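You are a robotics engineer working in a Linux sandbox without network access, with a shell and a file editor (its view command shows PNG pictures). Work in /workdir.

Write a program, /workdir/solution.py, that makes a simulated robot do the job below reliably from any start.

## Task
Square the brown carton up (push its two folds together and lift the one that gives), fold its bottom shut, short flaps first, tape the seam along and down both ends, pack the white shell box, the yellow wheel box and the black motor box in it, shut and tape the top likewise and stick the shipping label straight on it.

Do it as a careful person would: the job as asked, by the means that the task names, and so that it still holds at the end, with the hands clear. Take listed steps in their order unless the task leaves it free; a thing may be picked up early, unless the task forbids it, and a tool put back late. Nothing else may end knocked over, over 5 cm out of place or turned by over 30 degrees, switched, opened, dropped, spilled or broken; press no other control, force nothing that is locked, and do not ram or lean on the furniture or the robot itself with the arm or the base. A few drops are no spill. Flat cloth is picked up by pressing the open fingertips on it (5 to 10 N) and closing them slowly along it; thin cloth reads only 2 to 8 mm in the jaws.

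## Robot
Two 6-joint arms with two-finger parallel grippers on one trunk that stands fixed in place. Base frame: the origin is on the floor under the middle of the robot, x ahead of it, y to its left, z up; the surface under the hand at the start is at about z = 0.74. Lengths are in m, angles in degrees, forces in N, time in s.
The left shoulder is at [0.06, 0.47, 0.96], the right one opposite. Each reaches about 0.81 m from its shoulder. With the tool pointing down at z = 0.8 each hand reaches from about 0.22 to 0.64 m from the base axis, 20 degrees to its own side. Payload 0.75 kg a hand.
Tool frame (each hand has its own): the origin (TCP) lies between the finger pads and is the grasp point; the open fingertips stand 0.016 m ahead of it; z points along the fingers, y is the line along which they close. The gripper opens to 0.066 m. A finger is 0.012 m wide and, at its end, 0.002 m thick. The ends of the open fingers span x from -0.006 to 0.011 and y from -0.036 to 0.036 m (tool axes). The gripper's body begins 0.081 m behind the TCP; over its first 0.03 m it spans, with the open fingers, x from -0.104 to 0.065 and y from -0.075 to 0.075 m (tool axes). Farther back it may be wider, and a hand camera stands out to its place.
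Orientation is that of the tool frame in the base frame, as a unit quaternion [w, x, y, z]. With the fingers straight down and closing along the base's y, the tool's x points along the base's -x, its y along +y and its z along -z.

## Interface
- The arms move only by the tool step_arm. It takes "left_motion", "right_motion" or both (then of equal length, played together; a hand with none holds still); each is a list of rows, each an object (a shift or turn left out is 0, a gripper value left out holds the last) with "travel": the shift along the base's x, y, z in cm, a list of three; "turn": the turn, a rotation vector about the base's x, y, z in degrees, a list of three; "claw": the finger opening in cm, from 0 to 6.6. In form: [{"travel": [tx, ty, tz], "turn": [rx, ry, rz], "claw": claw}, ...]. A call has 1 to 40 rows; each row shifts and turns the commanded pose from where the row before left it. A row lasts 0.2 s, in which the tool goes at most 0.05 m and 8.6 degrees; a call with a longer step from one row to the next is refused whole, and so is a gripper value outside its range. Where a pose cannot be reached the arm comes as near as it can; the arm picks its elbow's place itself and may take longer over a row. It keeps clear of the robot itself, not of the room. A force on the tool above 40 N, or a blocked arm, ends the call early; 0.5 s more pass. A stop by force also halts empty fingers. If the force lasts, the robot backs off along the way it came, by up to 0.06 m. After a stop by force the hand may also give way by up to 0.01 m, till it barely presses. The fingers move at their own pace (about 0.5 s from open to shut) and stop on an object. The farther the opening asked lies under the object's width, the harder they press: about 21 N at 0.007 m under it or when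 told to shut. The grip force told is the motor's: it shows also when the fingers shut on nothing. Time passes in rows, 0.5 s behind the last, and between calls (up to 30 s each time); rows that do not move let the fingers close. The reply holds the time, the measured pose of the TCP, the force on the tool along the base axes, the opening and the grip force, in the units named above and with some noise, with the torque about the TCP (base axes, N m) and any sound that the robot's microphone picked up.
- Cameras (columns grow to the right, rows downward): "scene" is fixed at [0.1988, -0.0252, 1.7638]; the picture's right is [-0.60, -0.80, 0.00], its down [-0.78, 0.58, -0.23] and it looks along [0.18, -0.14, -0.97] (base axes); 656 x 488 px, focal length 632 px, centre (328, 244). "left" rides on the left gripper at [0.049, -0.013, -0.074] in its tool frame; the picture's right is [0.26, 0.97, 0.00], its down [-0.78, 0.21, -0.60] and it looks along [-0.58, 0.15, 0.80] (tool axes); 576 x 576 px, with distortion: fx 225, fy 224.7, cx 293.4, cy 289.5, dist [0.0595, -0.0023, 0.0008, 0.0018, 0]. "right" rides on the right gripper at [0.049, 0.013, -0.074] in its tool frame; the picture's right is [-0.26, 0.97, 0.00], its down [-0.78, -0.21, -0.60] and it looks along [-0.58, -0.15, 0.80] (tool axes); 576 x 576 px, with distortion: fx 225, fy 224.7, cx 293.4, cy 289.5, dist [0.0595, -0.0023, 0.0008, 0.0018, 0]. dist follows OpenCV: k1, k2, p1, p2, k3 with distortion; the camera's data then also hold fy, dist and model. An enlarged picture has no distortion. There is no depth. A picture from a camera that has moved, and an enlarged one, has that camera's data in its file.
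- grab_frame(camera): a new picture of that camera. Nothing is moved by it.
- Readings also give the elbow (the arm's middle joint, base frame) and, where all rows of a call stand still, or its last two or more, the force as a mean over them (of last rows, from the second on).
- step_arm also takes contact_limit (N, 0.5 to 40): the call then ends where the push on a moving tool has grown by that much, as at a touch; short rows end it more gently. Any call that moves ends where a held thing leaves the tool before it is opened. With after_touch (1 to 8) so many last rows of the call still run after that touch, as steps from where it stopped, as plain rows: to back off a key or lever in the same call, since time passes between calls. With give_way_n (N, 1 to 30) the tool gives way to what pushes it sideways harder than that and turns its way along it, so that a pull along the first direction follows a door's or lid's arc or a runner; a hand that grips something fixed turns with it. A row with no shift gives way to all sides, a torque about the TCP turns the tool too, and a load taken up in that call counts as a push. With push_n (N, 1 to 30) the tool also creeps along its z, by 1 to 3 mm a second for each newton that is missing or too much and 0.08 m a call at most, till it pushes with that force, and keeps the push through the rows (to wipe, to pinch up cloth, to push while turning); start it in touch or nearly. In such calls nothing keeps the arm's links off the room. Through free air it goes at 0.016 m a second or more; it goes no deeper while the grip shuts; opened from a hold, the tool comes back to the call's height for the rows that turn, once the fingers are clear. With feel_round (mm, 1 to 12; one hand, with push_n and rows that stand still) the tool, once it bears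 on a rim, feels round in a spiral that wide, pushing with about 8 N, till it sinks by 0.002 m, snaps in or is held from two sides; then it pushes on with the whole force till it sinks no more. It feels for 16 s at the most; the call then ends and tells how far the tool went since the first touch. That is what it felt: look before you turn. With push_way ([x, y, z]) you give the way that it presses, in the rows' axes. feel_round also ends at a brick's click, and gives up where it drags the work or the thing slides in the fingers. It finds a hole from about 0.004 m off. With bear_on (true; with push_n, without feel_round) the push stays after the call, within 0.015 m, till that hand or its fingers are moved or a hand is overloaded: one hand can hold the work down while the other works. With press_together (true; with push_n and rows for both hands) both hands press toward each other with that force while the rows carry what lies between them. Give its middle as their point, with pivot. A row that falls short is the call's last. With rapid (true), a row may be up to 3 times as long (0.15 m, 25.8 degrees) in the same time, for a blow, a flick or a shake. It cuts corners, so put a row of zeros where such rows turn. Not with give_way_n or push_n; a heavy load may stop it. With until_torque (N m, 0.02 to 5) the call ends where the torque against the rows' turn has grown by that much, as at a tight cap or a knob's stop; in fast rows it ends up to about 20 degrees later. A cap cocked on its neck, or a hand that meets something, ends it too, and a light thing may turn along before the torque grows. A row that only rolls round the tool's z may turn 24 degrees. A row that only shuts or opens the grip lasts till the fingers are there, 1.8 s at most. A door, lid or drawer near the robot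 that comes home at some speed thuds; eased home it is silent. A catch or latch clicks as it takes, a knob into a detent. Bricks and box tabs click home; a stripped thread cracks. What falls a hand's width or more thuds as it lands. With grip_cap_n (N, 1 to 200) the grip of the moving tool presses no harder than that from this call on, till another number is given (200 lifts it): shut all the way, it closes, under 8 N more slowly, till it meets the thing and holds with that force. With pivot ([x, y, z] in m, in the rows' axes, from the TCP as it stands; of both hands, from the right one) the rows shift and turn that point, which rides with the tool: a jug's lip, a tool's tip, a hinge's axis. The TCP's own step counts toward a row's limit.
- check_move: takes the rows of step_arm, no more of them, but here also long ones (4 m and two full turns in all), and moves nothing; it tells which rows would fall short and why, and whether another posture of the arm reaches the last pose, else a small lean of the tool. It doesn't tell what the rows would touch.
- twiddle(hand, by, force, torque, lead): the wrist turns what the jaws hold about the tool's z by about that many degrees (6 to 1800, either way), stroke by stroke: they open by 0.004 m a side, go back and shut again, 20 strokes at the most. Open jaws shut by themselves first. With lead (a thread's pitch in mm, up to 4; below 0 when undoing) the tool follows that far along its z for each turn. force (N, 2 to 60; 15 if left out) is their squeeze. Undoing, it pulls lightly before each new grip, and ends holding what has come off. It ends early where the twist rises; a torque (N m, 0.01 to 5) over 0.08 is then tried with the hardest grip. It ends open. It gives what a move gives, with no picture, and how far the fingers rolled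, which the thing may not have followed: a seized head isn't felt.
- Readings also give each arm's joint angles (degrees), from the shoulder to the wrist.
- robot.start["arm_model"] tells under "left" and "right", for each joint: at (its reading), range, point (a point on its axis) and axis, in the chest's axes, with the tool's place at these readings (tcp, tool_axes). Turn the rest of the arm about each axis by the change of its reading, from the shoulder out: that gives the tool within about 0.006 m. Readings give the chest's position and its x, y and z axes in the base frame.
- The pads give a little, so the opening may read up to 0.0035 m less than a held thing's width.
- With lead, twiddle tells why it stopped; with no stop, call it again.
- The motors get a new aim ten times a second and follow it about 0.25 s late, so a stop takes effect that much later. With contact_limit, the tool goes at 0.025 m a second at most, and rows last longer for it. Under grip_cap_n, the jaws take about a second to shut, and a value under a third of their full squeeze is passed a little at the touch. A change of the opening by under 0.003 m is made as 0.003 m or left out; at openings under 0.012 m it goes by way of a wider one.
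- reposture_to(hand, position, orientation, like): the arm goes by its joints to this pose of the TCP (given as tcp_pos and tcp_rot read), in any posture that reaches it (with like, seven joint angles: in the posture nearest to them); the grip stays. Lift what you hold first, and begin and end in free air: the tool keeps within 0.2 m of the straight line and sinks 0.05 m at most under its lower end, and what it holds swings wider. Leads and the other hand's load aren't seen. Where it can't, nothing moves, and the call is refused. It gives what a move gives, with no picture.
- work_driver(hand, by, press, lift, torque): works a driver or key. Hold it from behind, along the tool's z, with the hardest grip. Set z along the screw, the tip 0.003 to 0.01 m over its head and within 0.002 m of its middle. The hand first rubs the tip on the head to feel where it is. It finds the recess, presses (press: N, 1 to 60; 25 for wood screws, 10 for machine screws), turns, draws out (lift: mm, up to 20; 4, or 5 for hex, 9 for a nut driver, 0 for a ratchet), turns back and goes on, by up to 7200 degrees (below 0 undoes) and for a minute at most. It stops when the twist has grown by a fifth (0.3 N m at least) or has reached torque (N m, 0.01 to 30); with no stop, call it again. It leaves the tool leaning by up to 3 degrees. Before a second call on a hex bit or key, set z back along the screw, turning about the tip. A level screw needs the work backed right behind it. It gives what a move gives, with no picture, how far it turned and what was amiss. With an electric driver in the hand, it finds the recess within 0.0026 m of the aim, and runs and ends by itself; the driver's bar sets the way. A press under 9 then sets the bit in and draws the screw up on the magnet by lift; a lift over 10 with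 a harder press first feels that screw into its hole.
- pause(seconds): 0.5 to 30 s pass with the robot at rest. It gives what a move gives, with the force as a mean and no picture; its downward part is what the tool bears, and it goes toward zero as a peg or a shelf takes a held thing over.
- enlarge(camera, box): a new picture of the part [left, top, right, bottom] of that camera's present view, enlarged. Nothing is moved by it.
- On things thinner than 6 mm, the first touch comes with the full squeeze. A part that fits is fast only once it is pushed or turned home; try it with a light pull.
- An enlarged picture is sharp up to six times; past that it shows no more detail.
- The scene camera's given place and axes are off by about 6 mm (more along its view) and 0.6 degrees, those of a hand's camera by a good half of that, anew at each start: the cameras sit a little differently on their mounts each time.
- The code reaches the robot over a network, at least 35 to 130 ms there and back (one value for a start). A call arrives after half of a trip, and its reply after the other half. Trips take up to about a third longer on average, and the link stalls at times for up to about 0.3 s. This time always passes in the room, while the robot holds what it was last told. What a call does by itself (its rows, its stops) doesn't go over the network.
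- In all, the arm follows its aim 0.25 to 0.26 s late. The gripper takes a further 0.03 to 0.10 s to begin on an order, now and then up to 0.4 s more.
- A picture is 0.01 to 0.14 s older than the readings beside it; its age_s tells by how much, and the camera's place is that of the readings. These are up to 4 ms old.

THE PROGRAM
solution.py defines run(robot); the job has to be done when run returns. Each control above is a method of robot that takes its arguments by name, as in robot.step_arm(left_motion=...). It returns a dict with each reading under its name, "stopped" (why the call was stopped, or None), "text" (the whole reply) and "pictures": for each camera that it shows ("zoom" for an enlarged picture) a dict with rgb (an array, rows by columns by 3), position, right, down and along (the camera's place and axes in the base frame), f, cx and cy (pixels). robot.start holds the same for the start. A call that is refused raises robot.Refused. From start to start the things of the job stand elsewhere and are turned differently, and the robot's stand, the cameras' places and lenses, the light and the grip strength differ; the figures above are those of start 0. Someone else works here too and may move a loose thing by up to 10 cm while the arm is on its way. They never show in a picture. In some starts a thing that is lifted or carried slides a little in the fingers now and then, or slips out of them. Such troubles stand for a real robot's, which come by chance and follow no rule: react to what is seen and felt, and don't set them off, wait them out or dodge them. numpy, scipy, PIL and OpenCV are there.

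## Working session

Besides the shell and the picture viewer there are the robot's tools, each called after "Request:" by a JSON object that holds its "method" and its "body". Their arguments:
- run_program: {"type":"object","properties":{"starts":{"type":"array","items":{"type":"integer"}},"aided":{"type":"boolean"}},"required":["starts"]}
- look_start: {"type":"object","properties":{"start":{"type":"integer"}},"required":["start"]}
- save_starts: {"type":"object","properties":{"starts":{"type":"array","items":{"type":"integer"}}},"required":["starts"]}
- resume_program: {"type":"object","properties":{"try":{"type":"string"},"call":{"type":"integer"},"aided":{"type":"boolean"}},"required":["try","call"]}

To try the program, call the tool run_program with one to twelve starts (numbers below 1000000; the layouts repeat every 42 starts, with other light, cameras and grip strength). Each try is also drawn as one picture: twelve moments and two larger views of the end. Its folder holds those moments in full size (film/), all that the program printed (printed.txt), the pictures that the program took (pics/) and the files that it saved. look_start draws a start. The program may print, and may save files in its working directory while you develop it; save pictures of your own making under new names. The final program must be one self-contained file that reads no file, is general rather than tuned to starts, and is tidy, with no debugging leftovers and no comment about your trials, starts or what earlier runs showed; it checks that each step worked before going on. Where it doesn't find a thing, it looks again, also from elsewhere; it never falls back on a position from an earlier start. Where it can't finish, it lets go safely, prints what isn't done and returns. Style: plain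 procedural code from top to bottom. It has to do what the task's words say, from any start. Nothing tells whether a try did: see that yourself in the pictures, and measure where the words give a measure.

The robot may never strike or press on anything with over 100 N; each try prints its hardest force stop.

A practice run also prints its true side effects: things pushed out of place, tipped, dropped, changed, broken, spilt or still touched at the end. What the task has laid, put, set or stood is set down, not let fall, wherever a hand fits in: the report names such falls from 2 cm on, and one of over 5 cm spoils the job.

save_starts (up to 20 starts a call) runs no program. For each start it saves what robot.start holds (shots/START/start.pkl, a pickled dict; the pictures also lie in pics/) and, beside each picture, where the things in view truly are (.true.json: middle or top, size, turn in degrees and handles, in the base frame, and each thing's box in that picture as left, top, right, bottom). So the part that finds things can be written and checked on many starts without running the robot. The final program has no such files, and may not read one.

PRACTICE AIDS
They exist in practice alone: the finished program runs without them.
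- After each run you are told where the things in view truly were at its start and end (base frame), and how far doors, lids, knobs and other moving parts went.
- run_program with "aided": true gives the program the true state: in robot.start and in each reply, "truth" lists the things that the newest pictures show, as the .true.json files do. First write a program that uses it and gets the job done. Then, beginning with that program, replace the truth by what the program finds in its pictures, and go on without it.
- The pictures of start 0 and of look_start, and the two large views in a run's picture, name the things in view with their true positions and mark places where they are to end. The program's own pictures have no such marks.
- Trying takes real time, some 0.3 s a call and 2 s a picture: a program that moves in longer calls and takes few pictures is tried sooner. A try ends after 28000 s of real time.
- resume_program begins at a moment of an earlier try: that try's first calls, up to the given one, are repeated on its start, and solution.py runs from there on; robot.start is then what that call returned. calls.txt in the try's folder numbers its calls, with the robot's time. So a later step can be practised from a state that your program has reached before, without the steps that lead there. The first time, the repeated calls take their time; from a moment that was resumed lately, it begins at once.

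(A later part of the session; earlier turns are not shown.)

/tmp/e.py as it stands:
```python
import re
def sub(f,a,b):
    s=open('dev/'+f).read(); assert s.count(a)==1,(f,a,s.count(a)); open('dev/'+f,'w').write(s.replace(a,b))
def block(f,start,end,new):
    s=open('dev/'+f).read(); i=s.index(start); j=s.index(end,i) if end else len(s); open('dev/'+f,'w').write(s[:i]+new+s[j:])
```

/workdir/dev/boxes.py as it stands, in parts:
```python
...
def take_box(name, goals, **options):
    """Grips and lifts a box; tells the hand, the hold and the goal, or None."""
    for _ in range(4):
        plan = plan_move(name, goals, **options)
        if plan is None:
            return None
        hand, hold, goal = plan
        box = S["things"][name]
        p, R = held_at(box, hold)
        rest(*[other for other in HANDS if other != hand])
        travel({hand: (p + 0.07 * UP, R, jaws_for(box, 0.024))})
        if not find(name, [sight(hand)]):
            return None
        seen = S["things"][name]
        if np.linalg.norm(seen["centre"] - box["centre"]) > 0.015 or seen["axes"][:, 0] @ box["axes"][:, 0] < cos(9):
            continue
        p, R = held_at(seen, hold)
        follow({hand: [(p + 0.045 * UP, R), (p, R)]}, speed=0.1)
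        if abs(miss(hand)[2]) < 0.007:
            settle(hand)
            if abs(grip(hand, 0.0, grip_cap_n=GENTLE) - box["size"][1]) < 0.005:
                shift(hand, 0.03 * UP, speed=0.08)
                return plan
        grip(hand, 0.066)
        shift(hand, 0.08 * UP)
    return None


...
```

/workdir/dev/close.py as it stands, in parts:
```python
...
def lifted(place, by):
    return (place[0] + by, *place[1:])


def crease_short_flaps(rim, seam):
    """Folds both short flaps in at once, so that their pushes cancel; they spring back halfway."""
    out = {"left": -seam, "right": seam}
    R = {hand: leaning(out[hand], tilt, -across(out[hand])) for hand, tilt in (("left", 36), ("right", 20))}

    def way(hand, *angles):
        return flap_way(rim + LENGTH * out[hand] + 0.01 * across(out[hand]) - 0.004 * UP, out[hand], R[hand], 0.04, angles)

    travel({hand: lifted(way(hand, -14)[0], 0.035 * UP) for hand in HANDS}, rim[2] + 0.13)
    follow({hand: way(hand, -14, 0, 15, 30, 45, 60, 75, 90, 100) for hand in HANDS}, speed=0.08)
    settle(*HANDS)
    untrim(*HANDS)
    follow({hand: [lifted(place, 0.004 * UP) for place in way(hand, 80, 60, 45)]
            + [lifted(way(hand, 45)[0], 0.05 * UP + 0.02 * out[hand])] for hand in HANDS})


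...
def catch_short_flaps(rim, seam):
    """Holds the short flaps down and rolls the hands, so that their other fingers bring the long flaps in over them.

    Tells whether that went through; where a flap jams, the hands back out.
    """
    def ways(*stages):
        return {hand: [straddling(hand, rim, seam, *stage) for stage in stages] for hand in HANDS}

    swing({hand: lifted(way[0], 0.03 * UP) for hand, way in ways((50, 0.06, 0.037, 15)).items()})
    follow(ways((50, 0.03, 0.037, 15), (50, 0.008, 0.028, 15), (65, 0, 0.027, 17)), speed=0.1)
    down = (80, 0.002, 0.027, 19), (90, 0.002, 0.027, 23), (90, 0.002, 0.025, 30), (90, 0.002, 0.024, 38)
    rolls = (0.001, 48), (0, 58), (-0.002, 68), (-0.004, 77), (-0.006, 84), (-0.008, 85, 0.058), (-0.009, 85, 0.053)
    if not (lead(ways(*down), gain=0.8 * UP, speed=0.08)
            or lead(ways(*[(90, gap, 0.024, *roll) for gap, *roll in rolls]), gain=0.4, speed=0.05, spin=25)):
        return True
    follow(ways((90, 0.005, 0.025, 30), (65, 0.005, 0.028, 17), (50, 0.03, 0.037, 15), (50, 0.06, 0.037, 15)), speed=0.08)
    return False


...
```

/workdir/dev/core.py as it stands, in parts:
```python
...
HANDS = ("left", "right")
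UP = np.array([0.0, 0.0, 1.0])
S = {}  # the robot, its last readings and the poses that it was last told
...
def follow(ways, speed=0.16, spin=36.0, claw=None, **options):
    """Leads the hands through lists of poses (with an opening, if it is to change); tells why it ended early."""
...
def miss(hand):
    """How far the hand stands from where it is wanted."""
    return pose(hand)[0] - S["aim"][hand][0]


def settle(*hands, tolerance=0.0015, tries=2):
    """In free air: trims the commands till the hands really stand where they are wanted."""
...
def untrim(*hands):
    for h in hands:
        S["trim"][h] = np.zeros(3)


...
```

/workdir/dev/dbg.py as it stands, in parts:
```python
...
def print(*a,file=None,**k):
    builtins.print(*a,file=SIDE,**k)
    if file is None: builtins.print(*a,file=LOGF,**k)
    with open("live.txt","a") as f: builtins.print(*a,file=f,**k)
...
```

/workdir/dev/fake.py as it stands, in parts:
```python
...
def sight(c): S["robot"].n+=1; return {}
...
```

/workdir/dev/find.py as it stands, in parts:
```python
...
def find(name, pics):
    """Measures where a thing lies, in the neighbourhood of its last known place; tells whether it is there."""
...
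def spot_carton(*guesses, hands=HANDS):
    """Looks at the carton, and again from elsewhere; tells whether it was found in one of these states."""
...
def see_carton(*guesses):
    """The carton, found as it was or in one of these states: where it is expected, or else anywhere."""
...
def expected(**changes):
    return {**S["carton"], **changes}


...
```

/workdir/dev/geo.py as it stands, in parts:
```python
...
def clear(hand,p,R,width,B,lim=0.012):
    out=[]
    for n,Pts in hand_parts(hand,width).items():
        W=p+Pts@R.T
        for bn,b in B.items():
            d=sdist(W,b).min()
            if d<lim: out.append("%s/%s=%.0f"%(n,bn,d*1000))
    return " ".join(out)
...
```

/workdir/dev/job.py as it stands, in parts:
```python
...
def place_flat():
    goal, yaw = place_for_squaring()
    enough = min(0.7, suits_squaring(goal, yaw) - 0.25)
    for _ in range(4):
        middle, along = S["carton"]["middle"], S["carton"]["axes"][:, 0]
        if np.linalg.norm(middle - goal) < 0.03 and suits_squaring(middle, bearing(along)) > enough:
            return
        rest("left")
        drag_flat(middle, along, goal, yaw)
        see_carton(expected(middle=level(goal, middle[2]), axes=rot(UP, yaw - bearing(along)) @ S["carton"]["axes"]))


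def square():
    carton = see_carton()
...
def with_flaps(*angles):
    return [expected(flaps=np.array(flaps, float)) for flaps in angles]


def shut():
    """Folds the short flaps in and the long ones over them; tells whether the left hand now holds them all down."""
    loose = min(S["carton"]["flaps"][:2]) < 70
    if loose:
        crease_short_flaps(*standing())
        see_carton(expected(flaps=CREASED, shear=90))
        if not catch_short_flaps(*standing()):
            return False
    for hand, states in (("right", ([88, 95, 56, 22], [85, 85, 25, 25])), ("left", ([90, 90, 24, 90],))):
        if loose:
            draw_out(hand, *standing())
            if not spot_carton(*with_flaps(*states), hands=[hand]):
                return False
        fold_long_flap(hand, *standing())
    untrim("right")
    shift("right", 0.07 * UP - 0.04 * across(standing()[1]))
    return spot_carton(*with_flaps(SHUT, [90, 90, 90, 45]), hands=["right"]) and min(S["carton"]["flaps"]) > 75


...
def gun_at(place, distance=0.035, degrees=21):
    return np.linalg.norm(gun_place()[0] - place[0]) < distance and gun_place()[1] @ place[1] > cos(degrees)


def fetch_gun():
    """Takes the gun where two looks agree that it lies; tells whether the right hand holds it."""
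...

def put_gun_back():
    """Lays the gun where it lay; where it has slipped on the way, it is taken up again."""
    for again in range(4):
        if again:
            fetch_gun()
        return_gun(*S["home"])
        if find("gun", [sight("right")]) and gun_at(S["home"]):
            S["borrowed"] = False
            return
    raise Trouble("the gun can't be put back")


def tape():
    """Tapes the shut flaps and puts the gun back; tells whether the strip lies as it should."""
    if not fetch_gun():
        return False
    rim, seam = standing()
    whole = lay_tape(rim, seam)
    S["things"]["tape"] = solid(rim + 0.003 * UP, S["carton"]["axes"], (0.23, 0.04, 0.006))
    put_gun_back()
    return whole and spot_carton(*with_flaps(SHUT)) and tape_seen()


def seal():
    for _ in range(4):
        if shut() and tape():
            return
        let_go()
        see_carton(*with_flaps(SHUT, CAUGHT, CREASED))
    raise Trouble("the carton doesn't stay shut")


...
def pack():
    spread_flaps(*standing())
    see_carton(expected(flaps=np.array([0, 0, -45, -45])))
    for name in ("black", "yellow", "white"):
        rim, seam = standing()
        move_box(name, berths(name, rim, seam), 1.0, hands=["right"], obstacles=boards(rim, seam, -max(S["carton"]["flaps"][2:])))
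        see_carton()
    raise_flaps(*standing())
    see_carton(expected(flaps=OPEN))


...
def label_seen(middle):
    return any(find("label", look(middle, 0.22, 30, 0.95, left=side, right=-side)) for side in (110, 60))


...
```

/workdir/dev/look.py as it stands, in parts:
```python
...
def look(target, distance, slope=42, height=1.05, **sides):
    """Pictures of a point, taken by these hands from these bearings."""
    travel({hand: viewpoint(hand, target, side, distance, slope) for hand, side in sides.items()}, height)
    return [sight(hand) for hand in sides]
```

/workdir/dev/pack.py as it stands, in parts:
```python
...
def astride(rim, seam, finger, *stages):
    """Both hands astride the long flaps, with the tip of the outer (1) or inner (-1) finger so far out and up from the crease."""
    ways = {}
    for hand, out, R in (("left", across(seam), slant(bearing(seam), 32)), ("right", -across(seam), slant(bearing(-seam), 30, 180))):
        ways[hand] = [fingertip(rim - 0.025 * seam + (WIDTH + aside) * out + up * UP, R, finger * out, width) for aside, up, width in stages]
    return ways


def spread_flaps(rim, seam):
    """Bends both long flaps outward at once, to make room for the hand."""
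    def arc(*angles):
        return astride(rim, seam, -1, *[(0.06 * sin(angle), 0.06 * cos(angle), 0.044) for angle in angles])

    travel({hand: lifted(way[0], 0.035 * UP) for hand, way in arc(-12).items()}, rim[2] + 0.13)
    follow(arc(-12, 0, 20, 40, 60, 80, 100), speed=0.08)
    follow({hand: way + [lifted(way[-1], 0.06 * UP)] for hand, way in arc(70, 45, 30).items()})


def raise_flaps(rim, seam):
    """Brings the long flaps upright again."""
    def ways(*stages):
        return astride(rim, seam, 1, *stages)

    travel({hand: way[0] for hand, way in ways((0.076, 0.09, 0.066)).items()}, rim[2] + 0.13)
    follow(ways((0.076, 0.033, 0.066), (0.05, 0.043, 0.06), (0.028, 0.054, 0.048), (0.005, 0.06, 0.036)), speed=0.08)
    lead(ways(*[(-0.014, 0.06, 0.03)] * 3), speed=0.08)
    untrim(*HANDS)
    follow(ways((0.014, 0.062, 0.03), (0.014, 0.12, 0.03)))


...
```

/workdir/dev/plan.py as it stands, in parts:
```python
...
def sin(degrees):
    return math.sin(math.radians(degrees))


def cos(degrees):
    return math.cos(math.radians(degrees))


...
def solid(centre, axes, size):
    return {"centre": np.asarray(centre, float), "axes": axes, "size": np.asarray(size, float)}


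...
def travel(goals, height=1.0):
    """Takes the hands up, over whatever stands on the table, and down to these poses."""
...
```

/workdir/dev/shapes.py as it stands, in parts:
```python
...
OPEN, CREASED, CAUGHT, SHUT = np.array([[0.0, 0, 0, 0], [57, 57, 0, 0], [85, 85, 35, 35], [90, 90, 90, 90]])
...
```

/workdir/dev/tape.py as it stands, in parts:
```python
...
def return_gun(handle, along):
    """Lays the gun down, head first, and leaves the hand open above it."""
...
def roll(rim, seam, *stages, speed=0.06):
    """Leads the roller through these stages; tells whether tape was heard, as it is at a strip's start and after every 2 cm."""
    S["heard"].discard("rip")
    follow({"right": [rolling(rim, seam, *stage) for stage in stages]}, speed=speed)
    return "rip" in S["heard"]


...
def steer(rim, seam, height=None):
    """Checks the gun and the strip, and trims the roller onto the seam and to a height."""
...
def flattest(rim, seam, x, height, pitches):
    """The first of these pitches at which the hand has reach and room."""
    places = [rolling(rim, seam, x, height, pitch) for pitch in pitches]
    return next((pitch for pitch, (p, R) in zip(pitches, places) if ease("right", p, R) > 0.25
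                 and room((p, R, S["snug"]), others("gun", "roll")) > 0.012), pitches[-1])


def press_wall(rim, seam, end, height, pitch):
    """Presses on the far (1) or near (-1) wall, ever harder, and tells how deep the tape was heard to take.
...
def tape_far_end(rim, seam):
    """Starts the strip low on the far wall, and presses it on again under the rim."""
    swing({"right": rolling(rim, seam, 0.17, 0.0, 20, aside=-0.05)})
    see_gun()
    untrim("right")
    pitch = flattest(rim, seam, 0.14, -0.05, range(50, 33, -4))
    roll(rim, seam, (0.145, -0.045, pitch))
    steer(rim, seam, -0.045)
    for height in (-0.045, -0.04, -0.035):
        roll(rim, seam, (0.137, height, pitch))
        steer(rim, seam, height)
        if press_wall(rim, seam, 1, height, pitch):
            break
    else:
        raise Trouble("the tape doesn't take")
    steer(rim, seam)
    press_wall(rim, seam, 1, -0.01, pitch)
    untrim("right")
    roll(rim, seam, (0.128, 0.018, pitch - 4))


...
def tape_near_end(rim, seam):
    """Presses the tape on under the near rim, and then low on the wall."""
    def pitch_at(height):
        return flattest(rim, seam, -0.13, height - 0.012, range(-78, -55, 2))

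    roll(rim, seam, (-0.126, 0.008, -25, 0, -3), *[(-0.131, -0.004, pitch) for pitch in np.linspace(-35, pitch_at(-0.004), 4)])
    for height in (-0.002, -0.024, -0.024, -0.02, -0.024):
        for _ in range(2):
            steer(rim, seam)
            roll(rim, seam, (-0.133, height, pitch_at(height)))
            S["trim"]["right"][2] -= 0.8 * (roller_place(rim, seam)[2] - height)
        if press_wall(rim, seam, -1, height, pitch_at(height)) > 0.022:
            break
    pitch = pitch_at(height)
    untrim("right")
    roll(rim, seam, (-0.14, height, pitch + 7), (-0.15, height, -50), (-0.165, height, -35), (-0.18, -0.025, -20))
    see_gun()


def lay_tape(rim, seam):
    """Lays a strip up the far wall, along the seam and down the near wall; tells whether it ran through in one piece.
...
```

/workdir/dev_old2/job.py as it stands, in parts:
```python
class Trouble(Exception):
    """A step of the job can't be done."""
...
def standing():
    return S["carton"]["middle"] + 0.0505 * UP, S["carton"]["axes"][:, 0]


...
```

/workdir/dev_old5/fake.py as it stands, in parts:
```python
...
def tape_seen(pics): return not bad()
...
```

View /workdir/runs/128_start1/film/10_947s.png

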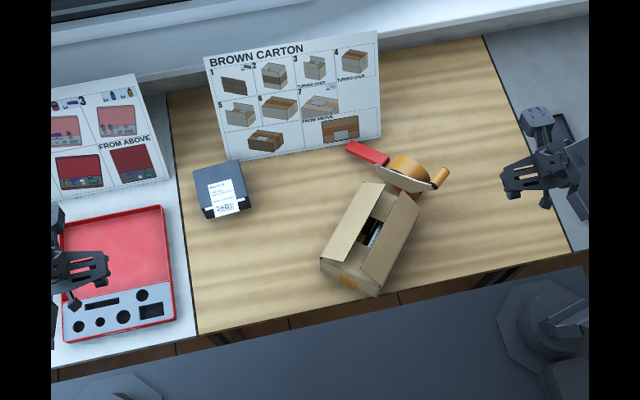

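```bash
cd /workdir; for r in $(ls runs | grep ^128); do echo "$r: $(grep -E "^   wall|MARK turn_over" runs/$r/log.txt | sed 's/   wall //; s/## MARK turn.*/ ||/' | tr '\n' ' ')"; done; grep -E "^-1[23][0-9]," runs/128_start12/side.txt | tail -22 | cut -c1-70
```

```text
128_start1: 1 50 [-45 51 -2] 1 50 [-10 18 -2] -1 -78 [-2 16 -2] -1 -78 [-24 35 -2]  || 
128_start12: 1 50 [-45 53 0] 1 50 [-10 18 0] -1 -78 [-2 13 0] -1 -78 [-24 35 0]  || 1 50 [-45 46 0] 1 50 [-10 11 0] -1 -76 [-2 7 0] -1 -70 [-24 24 3] 
128_start14: 1 50 [-45 46 0] 1 50 [-10 10 0] -1 -78 [-2 15 0] -1 -78 [-24 34 0]  || 1 50 [-45 48 0] 1 50 [-10 12 0] -1 -56 [-2 0 0] -1 -56 [-24 0 0] -1 -56 [-24 0 0] -1 -56 [-20 0 0] -1 -56 [-24 0 -4] 1 50 [-45 49 0] 1 50 [-10 14 0] -1 -72 [-2 0 4] -1 -70 [-24 0 4] -1 -70 [-24 0 4] -1 -72 [-20 0 4] -1 -70 [-24 0 4] 
128_start2: 1 50 [-45 46 0] 1 50 [-10 11 0] -1 -78 [-2 17 0] -1 -78 [-24 36 0]  || 1 50 [-45 48 0] 1 50 [-10 16 0] -1 -76 [-2 12 0] -1 -70 [-24 27 5] 
128_start21: 1 42 [-45 0 5] 1 42 [-40 0 5] 1 42 [-35 0 5] 1 50 [-45 47 0] 1 50 [-10 20 0] -1 -78 [-2 13 0] -1 -78 [-24 35 1]  || 1 50 [-45 47 0] 1 50 [-10 13 0] -1 -76 [-2 8 0] -1 -68 [-24 25 1] 
128_start26: 1 50 [-45 0 8] 1 50 [-40 38 8] 1 50 [-10 7 8] -1 -78 [-2 14 0] -1 -78 [-24 37 0]  || 1 50 [-45 49 0] 1 50 [-10 13 0] -1 -76 [-2 6 0] -1 -70 [-24 23 0] 
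128_start3: 1 50 [-45 48 0] 1 50 [-10 14 0] -1 -78 [-2 13 0] -1 -78 [-24 35 0]  || 1 50 [-45 46 0] 1 50 [-10 11 0] -1 -76 [-2 11 0] -1 -70 [-24 24 0] 
128_start38: 1 50 [-45 48 0] 1 50 [-10 13 0] -1 -78 [-2 18 0] -1 -78 [-24 35 1]  || 1 50 [-45 51 0] 1 50 [-10 14 0] -1 -76 [-2 15 0] -1 -72 [-24 0 8] -1 -70 [-24 0 12] -1 -72 [-20 0 12] -1 -72 [-24 0 12] 
128_start4: 1 50 [-45 49 -3] 1 50 [-10 17 -3] -1 -78 [-2 13 -3] -1 -78 [-24 34 -3]  || 1 50 [-45 49 0] 1 50 [-10 14 0] -1 -76 [-2 9 0] -1 -70 [-24 24 0] 
128_start7: 1 50 [-45 48 0] 1 50 [-10 12 1] -1 -78 [-2 0 9] -1 -78 [-24 29 11]  || 
128_start9: 1 50 [-45 52 0] 1 50 [-10 18 0] -1 -78 [-2 14 0] -1 -78 [-24 35 3]  || 1 50 [-45 54 0] 1 50 [-45 51 0] 1 50 [-10 19 0] -1 -78 [-2 13 0] -1 -72 [-24 26 9] 
-125,-11,6  277 est [-120 -1 -12] o21.8 M [52] 
-125,-12,7  278 est [-120 -2 -13] o21.8 M [54] rip
-131,-6,0   279 est [-132 1 -4] o21.8 M [48] 
-133,-24,0  281 est [-134 1 -23] o21.8 M [29] 
-133,-24,0  283 est [-134 0 -24] o21.8 M [45] 
-131,-24,0  284 est [-132 0 -25] o21.8 M [28] 
-125,-27,2  285 est [-122 0 -33] o21.8 M [36] 
-125,-28,3  286 est [-122 0 -35] o21.8 M [38] rip
-131,-28,0  287 est [-132 0 -27] o21.8 M [47] 
-120,12,8   553 est [-125 -1 2] o21.8 M [26] 
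-131,-4,0   554 est [-131 8 -2] o21.8 M [49] 
-133,-2,0   556 est [-131 2 -3] o21.8 M [39] 
-133,-2,0   558 est [-130 0 -3] o21.8 M [41] 
-131,-2,0   559 est [-129 -1 -4] o21.8 M [27] 
-125,-5,2   560 est [-122 -1 -6] o21.8 M [49] 
-125,-7,3   561 est [-121 0 -7] o21.8 M [59] rip
-131,-6,0   562 est [-130 1 0] o21.8 M [49] 
-133,-24,0  564 est [-129 -1 -26] o21.8 M [20] 
-133,-24,0  566 est [-130 0 -25] o21.8 M [34] 
-131,-24,0  567 est [-127 0 -23] o21.8 M [24] 
-125,-27,2  568 est [-122 -1 -24] o22.1 M [62] rip
-131,-28,0  569 est [-130 2 -19] o22.1 M [40] 
```

```bash
cd /workdir; cat > /tmp/t2.py <<'E'
import re,glob,numpy as np
out=[]
for f in sorted(glob.glob('/workdir/runs/128_*/texts.txt')):
    B=[]
    for blk in open(f).read().split('--- ')[1:]:
        d={m[1]:eval(m[2]) for m in re.finditer(r'^((?:left|right)_[a-z_ ]+): (.*)$',blk,re.M)}
        B.append((blk.split()[1],d))
    for i in range(2,len(B)-3):
        if B[i-1][0]=='grab_frame' and B[i][0]=='step_arm' and B[i-2][0]=='step_arm':
            a,b=B[i-2][1],B[i][1]
            for h in('left','right'):
                d=np.subtract(b[h+'_tcp_pos'],a[h+'_tcp_pos'])
                if -0.085<d[2]<-0.055 and np.hypot(*d[:2])<0.02:
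                    g=np.subtract(b[h+'_ft_force'],a[h+'_ft_force']); out.append((round(float(np.linalg.norm(g))),round(float(g[2]))))
print(len(out),sorted(out)[::-1][:15])
E
python3 /tmp/t2.py
```

```text
90 [(12, 5), (10, 4), (9, 6), (9, 4), (8, 7), (8, 5), (8, 5), (8, 2), (7, 7), (7, 7), (7, 6), (7, 6), (7, 6), (7, 6), (7, 5)]
```

```bash
cd /workdir; cp -r dev dev_old6; cat > /tmp/p1.py <<'E'
exec(open('/tmp/e.py').read())
sub('boxes.py','''        follow({hand: [(p + 0.045 * UP, R), (p, R)]}, speed=0.1)
        if abs(miss(hand)[2]) < 0.007:''','''        if not follow({hand: [(p + 0.045 * UP, R), (p, R)]}, contact_limit=20) and abs(miss(hand)[2]) < 0.007:''')
sub('close.py','''    """Folds both short flaps in at once, so that their pushes cancel; they spring back halfway."""''',
'''    """Folds both short flaps in at once, so that their pushes cancel; they spring back halfway. Tells whether that went through."""''')
sub('close.py','''    follow({hand: way(hand, -14, 0, 15, 30, 45, 60, 75, 90, 100) for hand in HANDS}, speed=0.08)
    settle(*HANDS)
    untrim(*HANDS)
    follow({hand: [lifted(place, 0.004 * UP) for place in way(hand, 80, 60, 45)]
            + [lifted(way(hand, 45)[0], 0.05 * UP + 0.02 * out[hand])] for hand in HANDS})
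''','''    if follow({hand: way(hand, -14, 0, 15, 30, 45, 60, 75, 90, 100) for hand in HANDS}, speed=0.08):
        follow({hand: [lifted(way(hand, 0)[0], 0.035 * UP)] for hand in HANDS})
        return False
    settle(*HANDS)
    untrim(*HANDS)
    follow({hand: [lifted(place, 0.004 * UP) for place in way(hand, 80, 60, 45)]
            + [lifted(way(hand, 45)[0], 0.05 * UP + 0.02 * out[hand])] for hand in HANDS})
    return True
''')
sub('close.py','ways((50, 0.06, 0.037, 15)).items()','ways((50, 0.06, 0.044, 15)).items()')
sub('close.py','follow(ways((50, 0.03, 0.037, 15), (50, 0.008','follow(ways((50, 0.03, 0.043, 15), (50, 0.008')
sub('pack.py','''def spread_flaps(rim, seam):
    """Bends both long flaps outward at once, to make room for the hand."""
    def arc(*angles):
        return astride(rim, seam, -1, *[(0.06 * sin(angle), 0.06 * cos(angle), 0.044) for angle in angles])

    travel({hand: lifted(way[0], 0.035 * UP) for hand, way in arc(-12).items()}, rim[2] + 0.13)
    follow(arc(-12, 0, 20, 40, 60, 80, 100), speed=0.08)
    follow({hand: way + [lifted(way[-1], 0.06 * UP)] for hand, way in arc(70, 45, 30).items()})
''','''def spread_flaps(rim, seam, by):
    """Bends both long flaps outward at once, by that many degrees; they spring back halfway."""
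    def arc(*angles):
        return astride(rim, seam, -1, *[(0.06 * sin(angle), 0.06 * cos(angle), 0.044) for angle in angles])

    travel({hand: lifted(way[0], 0.035 * UP) for hand, way in arc(-12).items()}, rim[2] + 0.13)
    follow(arc(-12, *np.linspace(0, by, 6)), speed=0.08)
    follow({hand: way + [lifted(way[-1], 0.06 * UP)] for hand, way in arc(0.7 * by, 0.45 * by, 0.3 * by).items()})
''')
sub('pack.py','(-0.014, 0.06, 0.03)','(-0.0105, 0.06, 0.03)')
sub('pack.py','"""Brings the long flaps upright again."""','"""Brings the long flaps nearly upright again."""')
sub('job.py','''        crease_short_flaps(*standing())
        see_carton(expected(flaps=CREASED, shear=90))
        if not catch_short_flaps(*standing()):
''','''        creased = crease_short_flaps(*standing())
        if min(see_carton(expected(flaps=CREASED if creased else OPEN, shear=90), expected())["flaps"][:2]) < 40:
            spread_flaps(*standing(), 22)
            return False
        if not catch_short_flaps(*standing()):
''')
sub('job.py','see_carton(*with_flaps(SHUT, CAUGHT, CREASED))','see_carton(*with_flaps(SHUT, CAUGHT, CREASED, OPEN))')
sub('job.py','spread_flaps(*standing())\n','spread_flaps(*standing(), 100)\n')
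sub('job.py','''    raise_flaps(*standing())
    see_carton(expected(flaps=OPEN))
''','''    for _ in range(4):
        long_flaps = S["carton"]["flaps"][2:]
        if min(long_flaps) < -18:
            raise_flaps(*standing())
        elif max(long_flaps) > 0:  # it would block the short flaps
            spread_flaps(*standing(), 20)
        else:
            break
        see_carton(*with_flaps([0, 0, -6, -6], S["carton"]["flaps"]))
''')
sub('job.py','look(middle, 0.22, 30, 0.95, left=side, right=-side)','look(middle, 0.24, 42, 0.95, left=side, right=-side)')
sub('tape.py','''    roll(rim, seam, (0.145, -0.045, pitch))
    steer(rim, seam, -0.045)
    for height in (-0.045, -0.04, -0.035):
        roll(rim, seam, (0.137, height, pitch))
        steer(rim, seam, height)
        if press_wall(rim, seam, 1, height, pitch):
            break
''','''    roll(rim, seam, (0.145, -0.04, pitch))
    steer(rim, seam, -0.04)
    for height in (-0.04, -0.036, -0.032):
        roll(rim, seam, (0.137, height, pitch))
        steer(rim, seam, height)
        if press_wall(rim, seam, 1, height, pitch) and "snap" not in S["heard"]:
            break
        S["heard"].clear()
''')
sub('tape.py','''    """Presses the tape on under the near rim, and then low on the wall."""
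    def pitch_at(height):
        return flattest(rim, seam, -0.13, height - 0.012, range(-78, -55, 2))
''','''    """Presses the tape on under the near rim, and then low on the wall; a steep gun slides less, so it is set lower."""
    def pitch_at(height):
        return flattest(rim, seam, -0.13, max(height - 0.012, -0.038), range(-78, -55, 2))
''')
sub('tape.py','''    for height in (-0.002, -0.024, -0.024, -0.02, -0.024):''','''    low = max(-0.035, -0.024 - 0.0013 * (pitch_at(-0.024) + 78))
    for height in (-0.002, low, low, low + 0.009, low):''')
sub('tape.py','pitch_at(height)) > 0.022:','pitch_at(height)) > 0.028:')
block('job.py','def put_gun_back','def seal','''def put_gun_back():
    """Lays the gun where it lay; where it has slipped on the way, it is taken up again."""
    for again in range(4):
        if again:
            fetch_gun()
        return_gun(*S["home"])
        if find("gun", [sight("right")]) and gun_at(S["home"]):
            S["borrowed"] = False
            return
    raise Trouble("it doesn't stay in the hand")


def tape():
    """Tapes the shut flaps and puts the gun back; tells whether the strip lies as it should."""
    if not fetch_gun():
        return False
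    rim, seam = standing()
    whole = lay_tape(rim, seam)
    S["things"]["tape"] = solid(rim + 0.003 * UP, S["carton"]["axes"], (0.23, 0.04, 0.006))
    try:
        put_gun_back()
    except Trouble as why:
        print(f"The gun isn't put back, as {why}.")
    return whole and spot_carton(*with_flaps(SHUT)) and tape_seen()


''')
E
python3 /tmp/p1.py && bash dev/b.sh && cat dev/fake.py | head -30
```

```text
"""Runs the job on an ideal robot with perception stubbed, to catch Python errors. usage: fake.py [failure rate]"""
import sys,pickle,time,random
import numpy as np
src="".join(open('/workdir/dev/%s.py'%p).read() for p in "core kin plan close cal look fit boxes flat shapes find tape flip pack label job".split()) if len(sys.argv)<4 else open(sys.argv[3]).read()
exec(src)
RATE=float(sys.argv[1]) if len(sys.argv)>1 else 0; random.seed(int(sys.argv[2]) if len(sys.argv)>2 else 0)
def bad(k=1): return random.random()<RATE*k
class Fake:
    class Refused(Exception): pass
    def __init__(s):
        s.P={h:(REST[h][0].copy(),REST[h][1].copy()) for h in HANDS}; s.o={h:0.066 for h in HANDS}; s.t=0; s.n=0; s.start=s.reply()
    def reply(s,text="",stopped=None):
        r={"t":s.t,"stopped":stopped,"text":text}
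        for h in HANDS:
            p,R=s.P[h]; x,y,z,w=Rotation.from_matrix(R).as_quat(); q=solve_arm(h,within_reach(h,p,R,0.6),R)
            r.update({h+"_tcp_pos":list(p),h+"_tcp_rot":[w,x,y,z],h+"_ft_force":[0,0,0],h+"_opening":s.o[h],h+"_gripper_force":0,h+"_joint angles":list(np.insert(q,2,0)),h+"_elbow":list(SHOULDER[h]+0.2*UP)})
        s.n+=1; return r
    def step_arm(s,**k):
        for h in HANDS:
            rows=k.get(h+"_motion",[]); assert len(rows)<=40
            for row in rows:
                d=np.array(row.get("travel",[0,0,0]))/100; w=np.array(row.get("turn",[0,0,0.])); assert np.linalg.norm(d)<=0.05 and np.linalg.norm(w)<=8.6
                s.P[h]=(s.P[h][0]+d,from_rotvec(w)@s.P[h][1])
                if "claw" in row:
                    assert 0<=row["claw"]<=6.6001,row
                    s.o[h]=row["claw"]/100
                    if row["claw"]==0:
                        f=sys._getframe(2); n=f.f_code.co_name
                        s.o[h]=0 if bad() else f.f_locals["box"]["size"][1] if n=="take_box" else 0.022 if "gun" in n else 0.003 if n=="stand_up" else 0
        s.t+=0.5+0.2*max(len(k.get(h+"_motion",[])) for h in HANDS)
```

```bash
cd /workdir; timeout 500 python3 dev/fake.py 0 2>&1 | tail -3; timeout 500 python3 dev/fake.py 0.15 3 2>&1 | tail -4; sed -n 30,60p dev/fake.py
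```

```text
calls 483 t 762 cpu 8

calls 550 t 848 cpu 8
        s.t+=0.5+0.2*max(len(k.get(h+"_motion",[])) for h in HANDS)
        if bad(0.05): return s.reply("stopped","force")
        return s.reply("heard: snap" if bad(0.05) else "heard: rip")
    def pause(s,seconds): s.t+=seconds; return s.reply()
    def reposture_to(s,**k): return s.reply()
def flipped(h): return False
def command_for(hand,p,R,flip=None): return within_reach(hand,p+S["trim"][hand],R,0.598),R
def mark(n): print("%s %d %.0f"%(n,S["robot"].n,S["robot"].t),end=" | ")
def gl(*a): pass
def ints(v,k=1): return ""
def calibrate(): return [{}]
def sight(c): S["robot"].n+=1; return {}
PLACES={"feeder":[.576,.144,.815,3],"gun":[.395,-.581,.77,7],"white":[.557,.019,.774,0],"yellow":[.454,.144,.754,3],"black":[.334,.096,.758,-61]}
def locate(shape,centre,span,yaws,pics):
    f=sys._getframe(1); name=f.f_locals.get("name")
    if name is None: return np.r_[centre,yaws[len(yaws)//2]],0.5
    return (numbers_of(S["things"][name]) if name in S["things"] else np.array(PLACES[name])),0.1 if bad() else 0.5
def refit(shape,guess,pics,spread=None): return np.array(guess,float),0.1 if bad() else 0.5
def clearest(shape,x,pics): return pics
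def fit_carton(guess,pics): return guess,0.1 if bad() else 0.5
def tape_contrast(pics): return np.array([0 if bad() else 1])
def feeder_empty(*a): return not bad()
r=Fake(); t0=time.time()
if "run" in globals(): run(r)
else: begin(r); body()
print("\ncalls",r.n,"t",round(r.t),"cpu",round(time.time()-t0))
```

Request:
{"method": "run_program", "body": {"starts": [7,14,5,6,8,11,13,15,17,18,19], "aided": true}}

```text
start 7: the program ran to its end; ended at 592 s after 224 calls; force stops 2, the hardest at 41 N; side effects: parcel right bottom is still touched; sold shell is still touched; sold wheels is still touched; sold motor is still touched; picture: runs/129_start7/film.png
truly, at the start (base frame, m): brown carton middle [0.314, -0.123, 0.742], turned -86.0 degrees; white shell box middle [0.343, 0.065, 0.774], turned 6.0 degrees; brown carton inside top [0.269, -0.126, 0.818], turned -86.0 degrees; yellow wheel box middle [0.3, 0.183, 0.755], turned -28.0 degrees; black motor box middle [0.482, 0.03, 0.758], turned -54.0 degrees; shipping label middle [0.46, 0.205, 0.815], turned -102.0 degrees; label feeder middle [0.497, 0.197, 0.777], turned -102.0 degrees; brown carton left wall middle [0.312, -0.088, 0.748], turned to 2.0 degrees (shut 90.0, open 0.0); brown carton left top flap middle [0.396, -0.082, 0.748], turned to 0.0 degrees (shut 90.0, open 0.0); brown carton left bottom flap middle [0.227, -0.094, 0.748], turned to 0.0 degrees (shut 90.0, open 0.0); brown carton front top flap middle [0.402, -0.117, 0.742], turned to 0.0 degrees (shut 90.0, open 0.0); brown carton back wall middle [0.324, -0.273, 0.751], turned to 178.0 degrees (shut 90.0, open 0.0); brown carton front bottom flap middle [0.225, -0.129, 0.742], turned to 0.0 degrees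 (shut 90.0, open 0.0); brown carton back top flap middle [0.413, -0.267, 0.751], turned to 0.0 degrees (shut 90.0, open 0.0); brown carton back bottom flap middle [0.235, -0.278, 0.751], turned to 0.0 degrees (shut 90.0, open 0.0); carton leaflet middle [0.648, -0.138, 0.873], turned -85.0 degrees
truly, at the end (base frame, m): brown carton middle [0.259, 0.371, 0.982], turned -91.0 degrees; white shell box middle [-0.085, -0.003, 0.867], turned -90.0 degrees; yellow wheel box middle [0.005, 0.043, 0.848], turned -90.0 degrees; black motor box middle [0.005, -0.07, 0.851], turned -90.0 degrees; shipping label middle [0.46, 0.205, 0.815], turned -102.0 degrees; brown carton right bottom flap middle [0.33, 0.393, 1.074], turned to 84.2 degrees (shut 90.0, open 0.0); brown carton front bottom flap middle [0.271, 0.449, 1.017], turned to 30.6 degrees (shut 90.0, open 0.0); brown carton right wall middle [0.335, 0.332, 1.088], turned to 89.7 degrees (shut 90.0, open 0.0); brown carton back bottom flap middle [0.387, 0.46, 1.024], turned to 26.2 degrees (shut 90.0, open 0.0); brown carton back wall middle [0.412, 0.384, 0.99], turned to 90.3 degrees (shut 90.0, open 0.0); brown carton left bottom flap middle [0.331, 0.454, 0.939], turned to 85.0 degrees (shut 90.0, open 0.0); brown carton right top flap middle [0.343, 0.255, 1.053], turned to 0.0 degrees (shut 90.0, open 0.0); brown carton front top flap middle [0.268, 0.291, 0.946], turned to 0.4 degrees (shut 90.0, open 0.0); brown carton left wall middle [0.337, 0.424, 0.884], turned to 89.7 degrees (shut 90.0, open 0.0); brown carton back top flap middle [0.42, 0.303, 0.954], turned to 0.9 degrees (shut 90.0, open 0.0); brown carton left top flap middle [0.345, 0.346, 0.849], turned to 0.0 degrees (shut 90.0, open 0.0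)
truly, parts that move: brown carton left wall turns from 90 (shut) to 0 (open) degrees: 2 at the start, 2 to 135 on the way, 89.7 at the end; brown carton left top flap turns from 90 (shut) to 0 (open) degrees: 0 at the start, 0 to 0 on the way, 0 at the end; brown carton left bottom flap turns from 90 (shut) to 0 (open) degrees: 0 at the start, 0 to 106 on the way, 85 at the end; brown carton front top flap turns from 90 (shut) to 0 (open) degrees: 0 at the start, -1.2 to 4.3 on the way, 0.4 at the end; brown carton back wall turns from 90 (shut) to 0 (open) degrees: 178 at the start, 45 to 178 on the way, 90.3 at the end; brown carton front bottom flap turns from 90 (shut) to 0 (open) degrees: 0 at the start, 0 to 63.7 on the way, 30.6 at the end; brown carton back top flap turns from 90 (shut) to 0 (open) degrees: 0 at the start, -0.9 to 1.2 on the way, 0.9 at the end; brown carton back bottom flap turns from 90 (shut) to 0 (open) degrees: 0 at the start, -7.9 to 57.7 on the way, 26.2 at the end
## END call 224 rss 357

start 14: the program ran to its end; ended at 1088 s after 657 calls; force stops 0; side effects: none; picture: runs/129_start14/film.png
truly, at the start (base frame, m): brown carton middle [0.39, -0.121, 0.742], turned -58.0 degrees; white shell box middle [0.392, 0.086, 0.774], turned -177.0 degrees; brown carton inside top [0.352, -0.145, 0.818], turned -58.0 degrees; yellow wheel box middle [0.31, 0.215, 0.755], turned 171.0 degrees; black motor box middle [0.261, 0.08, 0.758], turned 85.0 degrees; shipping label middle [0.522, 0.175, 0.815], turned -80.0 degrees; brown carton left bottom flap middle [0.3, -0.136, 0.748], turned to 0.0 degrees (shut 90.0, open 0.0); brown carton front bottom flap middle [0.315, -0.168, 0.742], turned to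 0.0 degrees (shut 90.0, open 0.0); brown carton left wall middle [0.372, -0.092, 0.748], turned to 2.0 degrees (shut 90.0, open 0.0); brown carton left top flap middle [0.444, -0.047, 0.748], turned to 0.0 degrees (shut 90.0, open 0.0); brown carton back bottom flap middle [0.394, -0.296, 0.751], turned to 0.0 degrees (shut 90.0, open 0.0); brown carton front top flap middle [0.466, -0.074, 0.742], turned to 0.0 degrees (shut 90.0, open 0.0); brown carton back wall middle [0.47, -0.249, 0.751], turned to 178.0 degrees (shut 90.0, open 0.0); label feeder middle [0.559, 0.181, 0.777], turned -80.0 degrees; brown carton back top flap middle [0.545, -0.202, 0.751], turned to 0.0 degrees (shut 90.0, open 0.0)
truly, at the end (base frame, m): brown carton middle [0.308, -0.205, 0.792], turned 138.0 degrees; white shell box middle [0.341, -0.164, 0.781], turned 137.0 degrees; brown carton inside top [0.359, -0.148, 0.748], turned 138.0 degrees; yellow wheel box middle [0.351, -0.088, 0.762], turned 134.0 degrees; black motor box middle [0.423, -0.159, 0.765], turned 138.0 degrees; shipping label middle [0.387, -0.117, 0.845], turned -133.0 degrees; brown carton front top flap middle [0.333, -0.177, 0.843], turned to 90.1 degrees (shut 90.0, open 0.0); brown carton left top flap middle [0.413, -0.198, 0.839], turned to 89.8 degrees (shut 90.0, open 0.0); red tote middle [0.425, 0.47, 0.754], turned -90.0 degrees; red tape gun middle [0.454, -0.498, 0.769], turned 7.0 degrees; brown carton left wall middle [0.442, -0.223, 0.792], turned to 89.4 degrees (shut 90.0, open 0.0); brown carton back top flap middle [0.384, -0.119, 0.843], turned to 90.1 degrees (shut 90.0, open 0.0); brown carton right top flap middle [0.305, -0.098, 0.839], turned to 89.8 degrees (shut 90.0, open 0.0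); brown carton left bottom flap middle [0.413, -0.198, 0.745], turned to 89.7 degrees (shut 90.0, open 0.0); brown carton front bottom flap middle [0.333, -0.177, 0.742], turned to 90.0 degrees (shut 90.0, open 0.0); clear wheel tube middle [0.443, 0.662, 0.766], turned -92.0 degrees
truly, parts that move: brown carton left bottom flap turns from 90 (shut) to 0 (open) degrees: 0 at the start, 0 to 111.8 on the way, 89.7 at the end; brown carton front bottom flap turns from 90 (shut) to 0 (open) degrees: 0 at the start, 0 to 90.3 on the way, 90 at the end; brown carton left wall turns from 90 (shut) to 0 (open) degrees: 2 at the start, 2 to 135 on the way, 89.4 at the end; brown carton left top flap turns from 90 (shut) to 0 (open) degrees: 0 at the start, 0 to 106.9 on the way, 89.8 at the end; brown carton back bottom flap turns from 90 (shut) to 0 (open) degrees: 0 at the start, -9 to 90.4 on the way, 90 at the end; brown carton front top flap turns from 90 (shut) to 0 (open) degrees: 0 at the start, -97.2 to 90.4 on the way, 90.1 at the end; brown carton back wall turns from 90 (shut) to 0 (open) degrees: 178 at the start, 45 to 178 on the way, 90.6 at the end; brown carton back top flap turns from 90 (shut) to 0 (open) degrees: 0 at the start, -91.1 to 90.3 on the way, 90.1 at the end
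## END call 657 rss 360

start 5: the program ran to its end; ended at 1103 s after 646 calls; force stops 0; side effects: none; picture: runs/129_start5/film.png
truly, at the start (base frame, m): brown carton middle [0.451, -0.072, 0.742], turned -71.0 degrees; white shell box middle [0.386, 0.126, 0.774], turned -28.0 degrees; brown carton inside top [0.408, -0.086, 0.818], turned -71.0 degrees; yellow wheel box middle [0.476, 0.252, 0.755], turned 143.0 degrees; black motor box middle [0.359, 0.292, 0.758], turned 179.0 degrees; shipping label middle [0.587, 0.213, 0.815], turned -89.0 degrees; brown carton left bottom flap middle [0.359, -0.066, 0.748], turned to 0.0 degrees (shut 90.0, open 0.0); brown carton front bottom flap middle [0.366, -0.1, 0.742], turned to 0.0 degrees (shut 90.0, open 0.0); brown carton left wall middle [0.439, -0.038, 0.748], turned to 2.0 degrees (shut 90.0, open 0.0); brown carton back bottom flap middle [0.414, -0.242, 0.751], turned to 0.0 degrees (shut 90.0, open 0.0); brown carton left top flap middle [0.52, -0.011, 0.748], turned to 0.0 degrees (shut 90.0, open 0.0); brown carton front top flap middle [0.535, -0.043, 0.742], turned to 0.0 degrees (shut 90.0, open 0.0); brown carton back wall middle [0.499, -0.214, 0.751], turned to 178.0 degrees (shut 90.0, open 0.0); brown carton back top flap middle [0.583, -0.185, 0.751], turned to 0.0 degrees (shut 90.0, open 0.0); label feeder middle [0.625, 0.214, 0.777], turned -89.0 degrees; red tote middle [0.475, 0.52, 0.754], turned -90.0 degrees
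truly, at the end (base frame, m): brown carton middle [0.288, -0.211, 0.792], turned 138.0 degrees; white shell box middle [0.324, -0.175, 0.781], turned -42.0 degrees; brown carton inside top [0.34, -0.154, 0.748], turned 138.0 degrees; yellow wheel box middle [0.332, -0.099, 0.762], turned 136.0 degrees; black motor box middle [0.403, -0.171, 0.765], turned 138.0 degrees; shipping label middle [0.372, -0.123, 0.845], turned -132.0 degrees; brown carton front top flap middle [0.314, -0.183, 0.843], turned to 90.1 degrees (shut 90.0, open 0.0); brown carton left top flap middle [0.397, -0.204, 0.839], turned to 90.0 degrees (shut 90.0, open 0.0); brown carton left wall middle [0.424, -0.23, 0.792], turned to 91.4 degrees (shut 90.0, open 0.0); red tote middle [0.475, 0.52, 0.754], turned -90.0 degrees; brown carton back top flap middle [0.369, -0.128, 0.843], turned to 90.3 degrees (shut 90.0, open 0.0); red tape gun middle [0.49, -0.451, 0.769], turned 11.0 degrees; brown carton right top flap middle [0.286, -0.107, 0.839], turned to 90.0 degrees (shut 90.0, open 0.0); brown carton left bottom flap middle [0.397, -0.204, 0.745], turned to 89.7 degrees (shut 90.0, open 0.0); gold trophy middle [0.355, -0.685, 0.777], turned -84.0 degrees; brown carton front bottom flap middle [0.314, -0.183, 0.742], turned to 90.0 degrees (shut 90.0, open 0.0)
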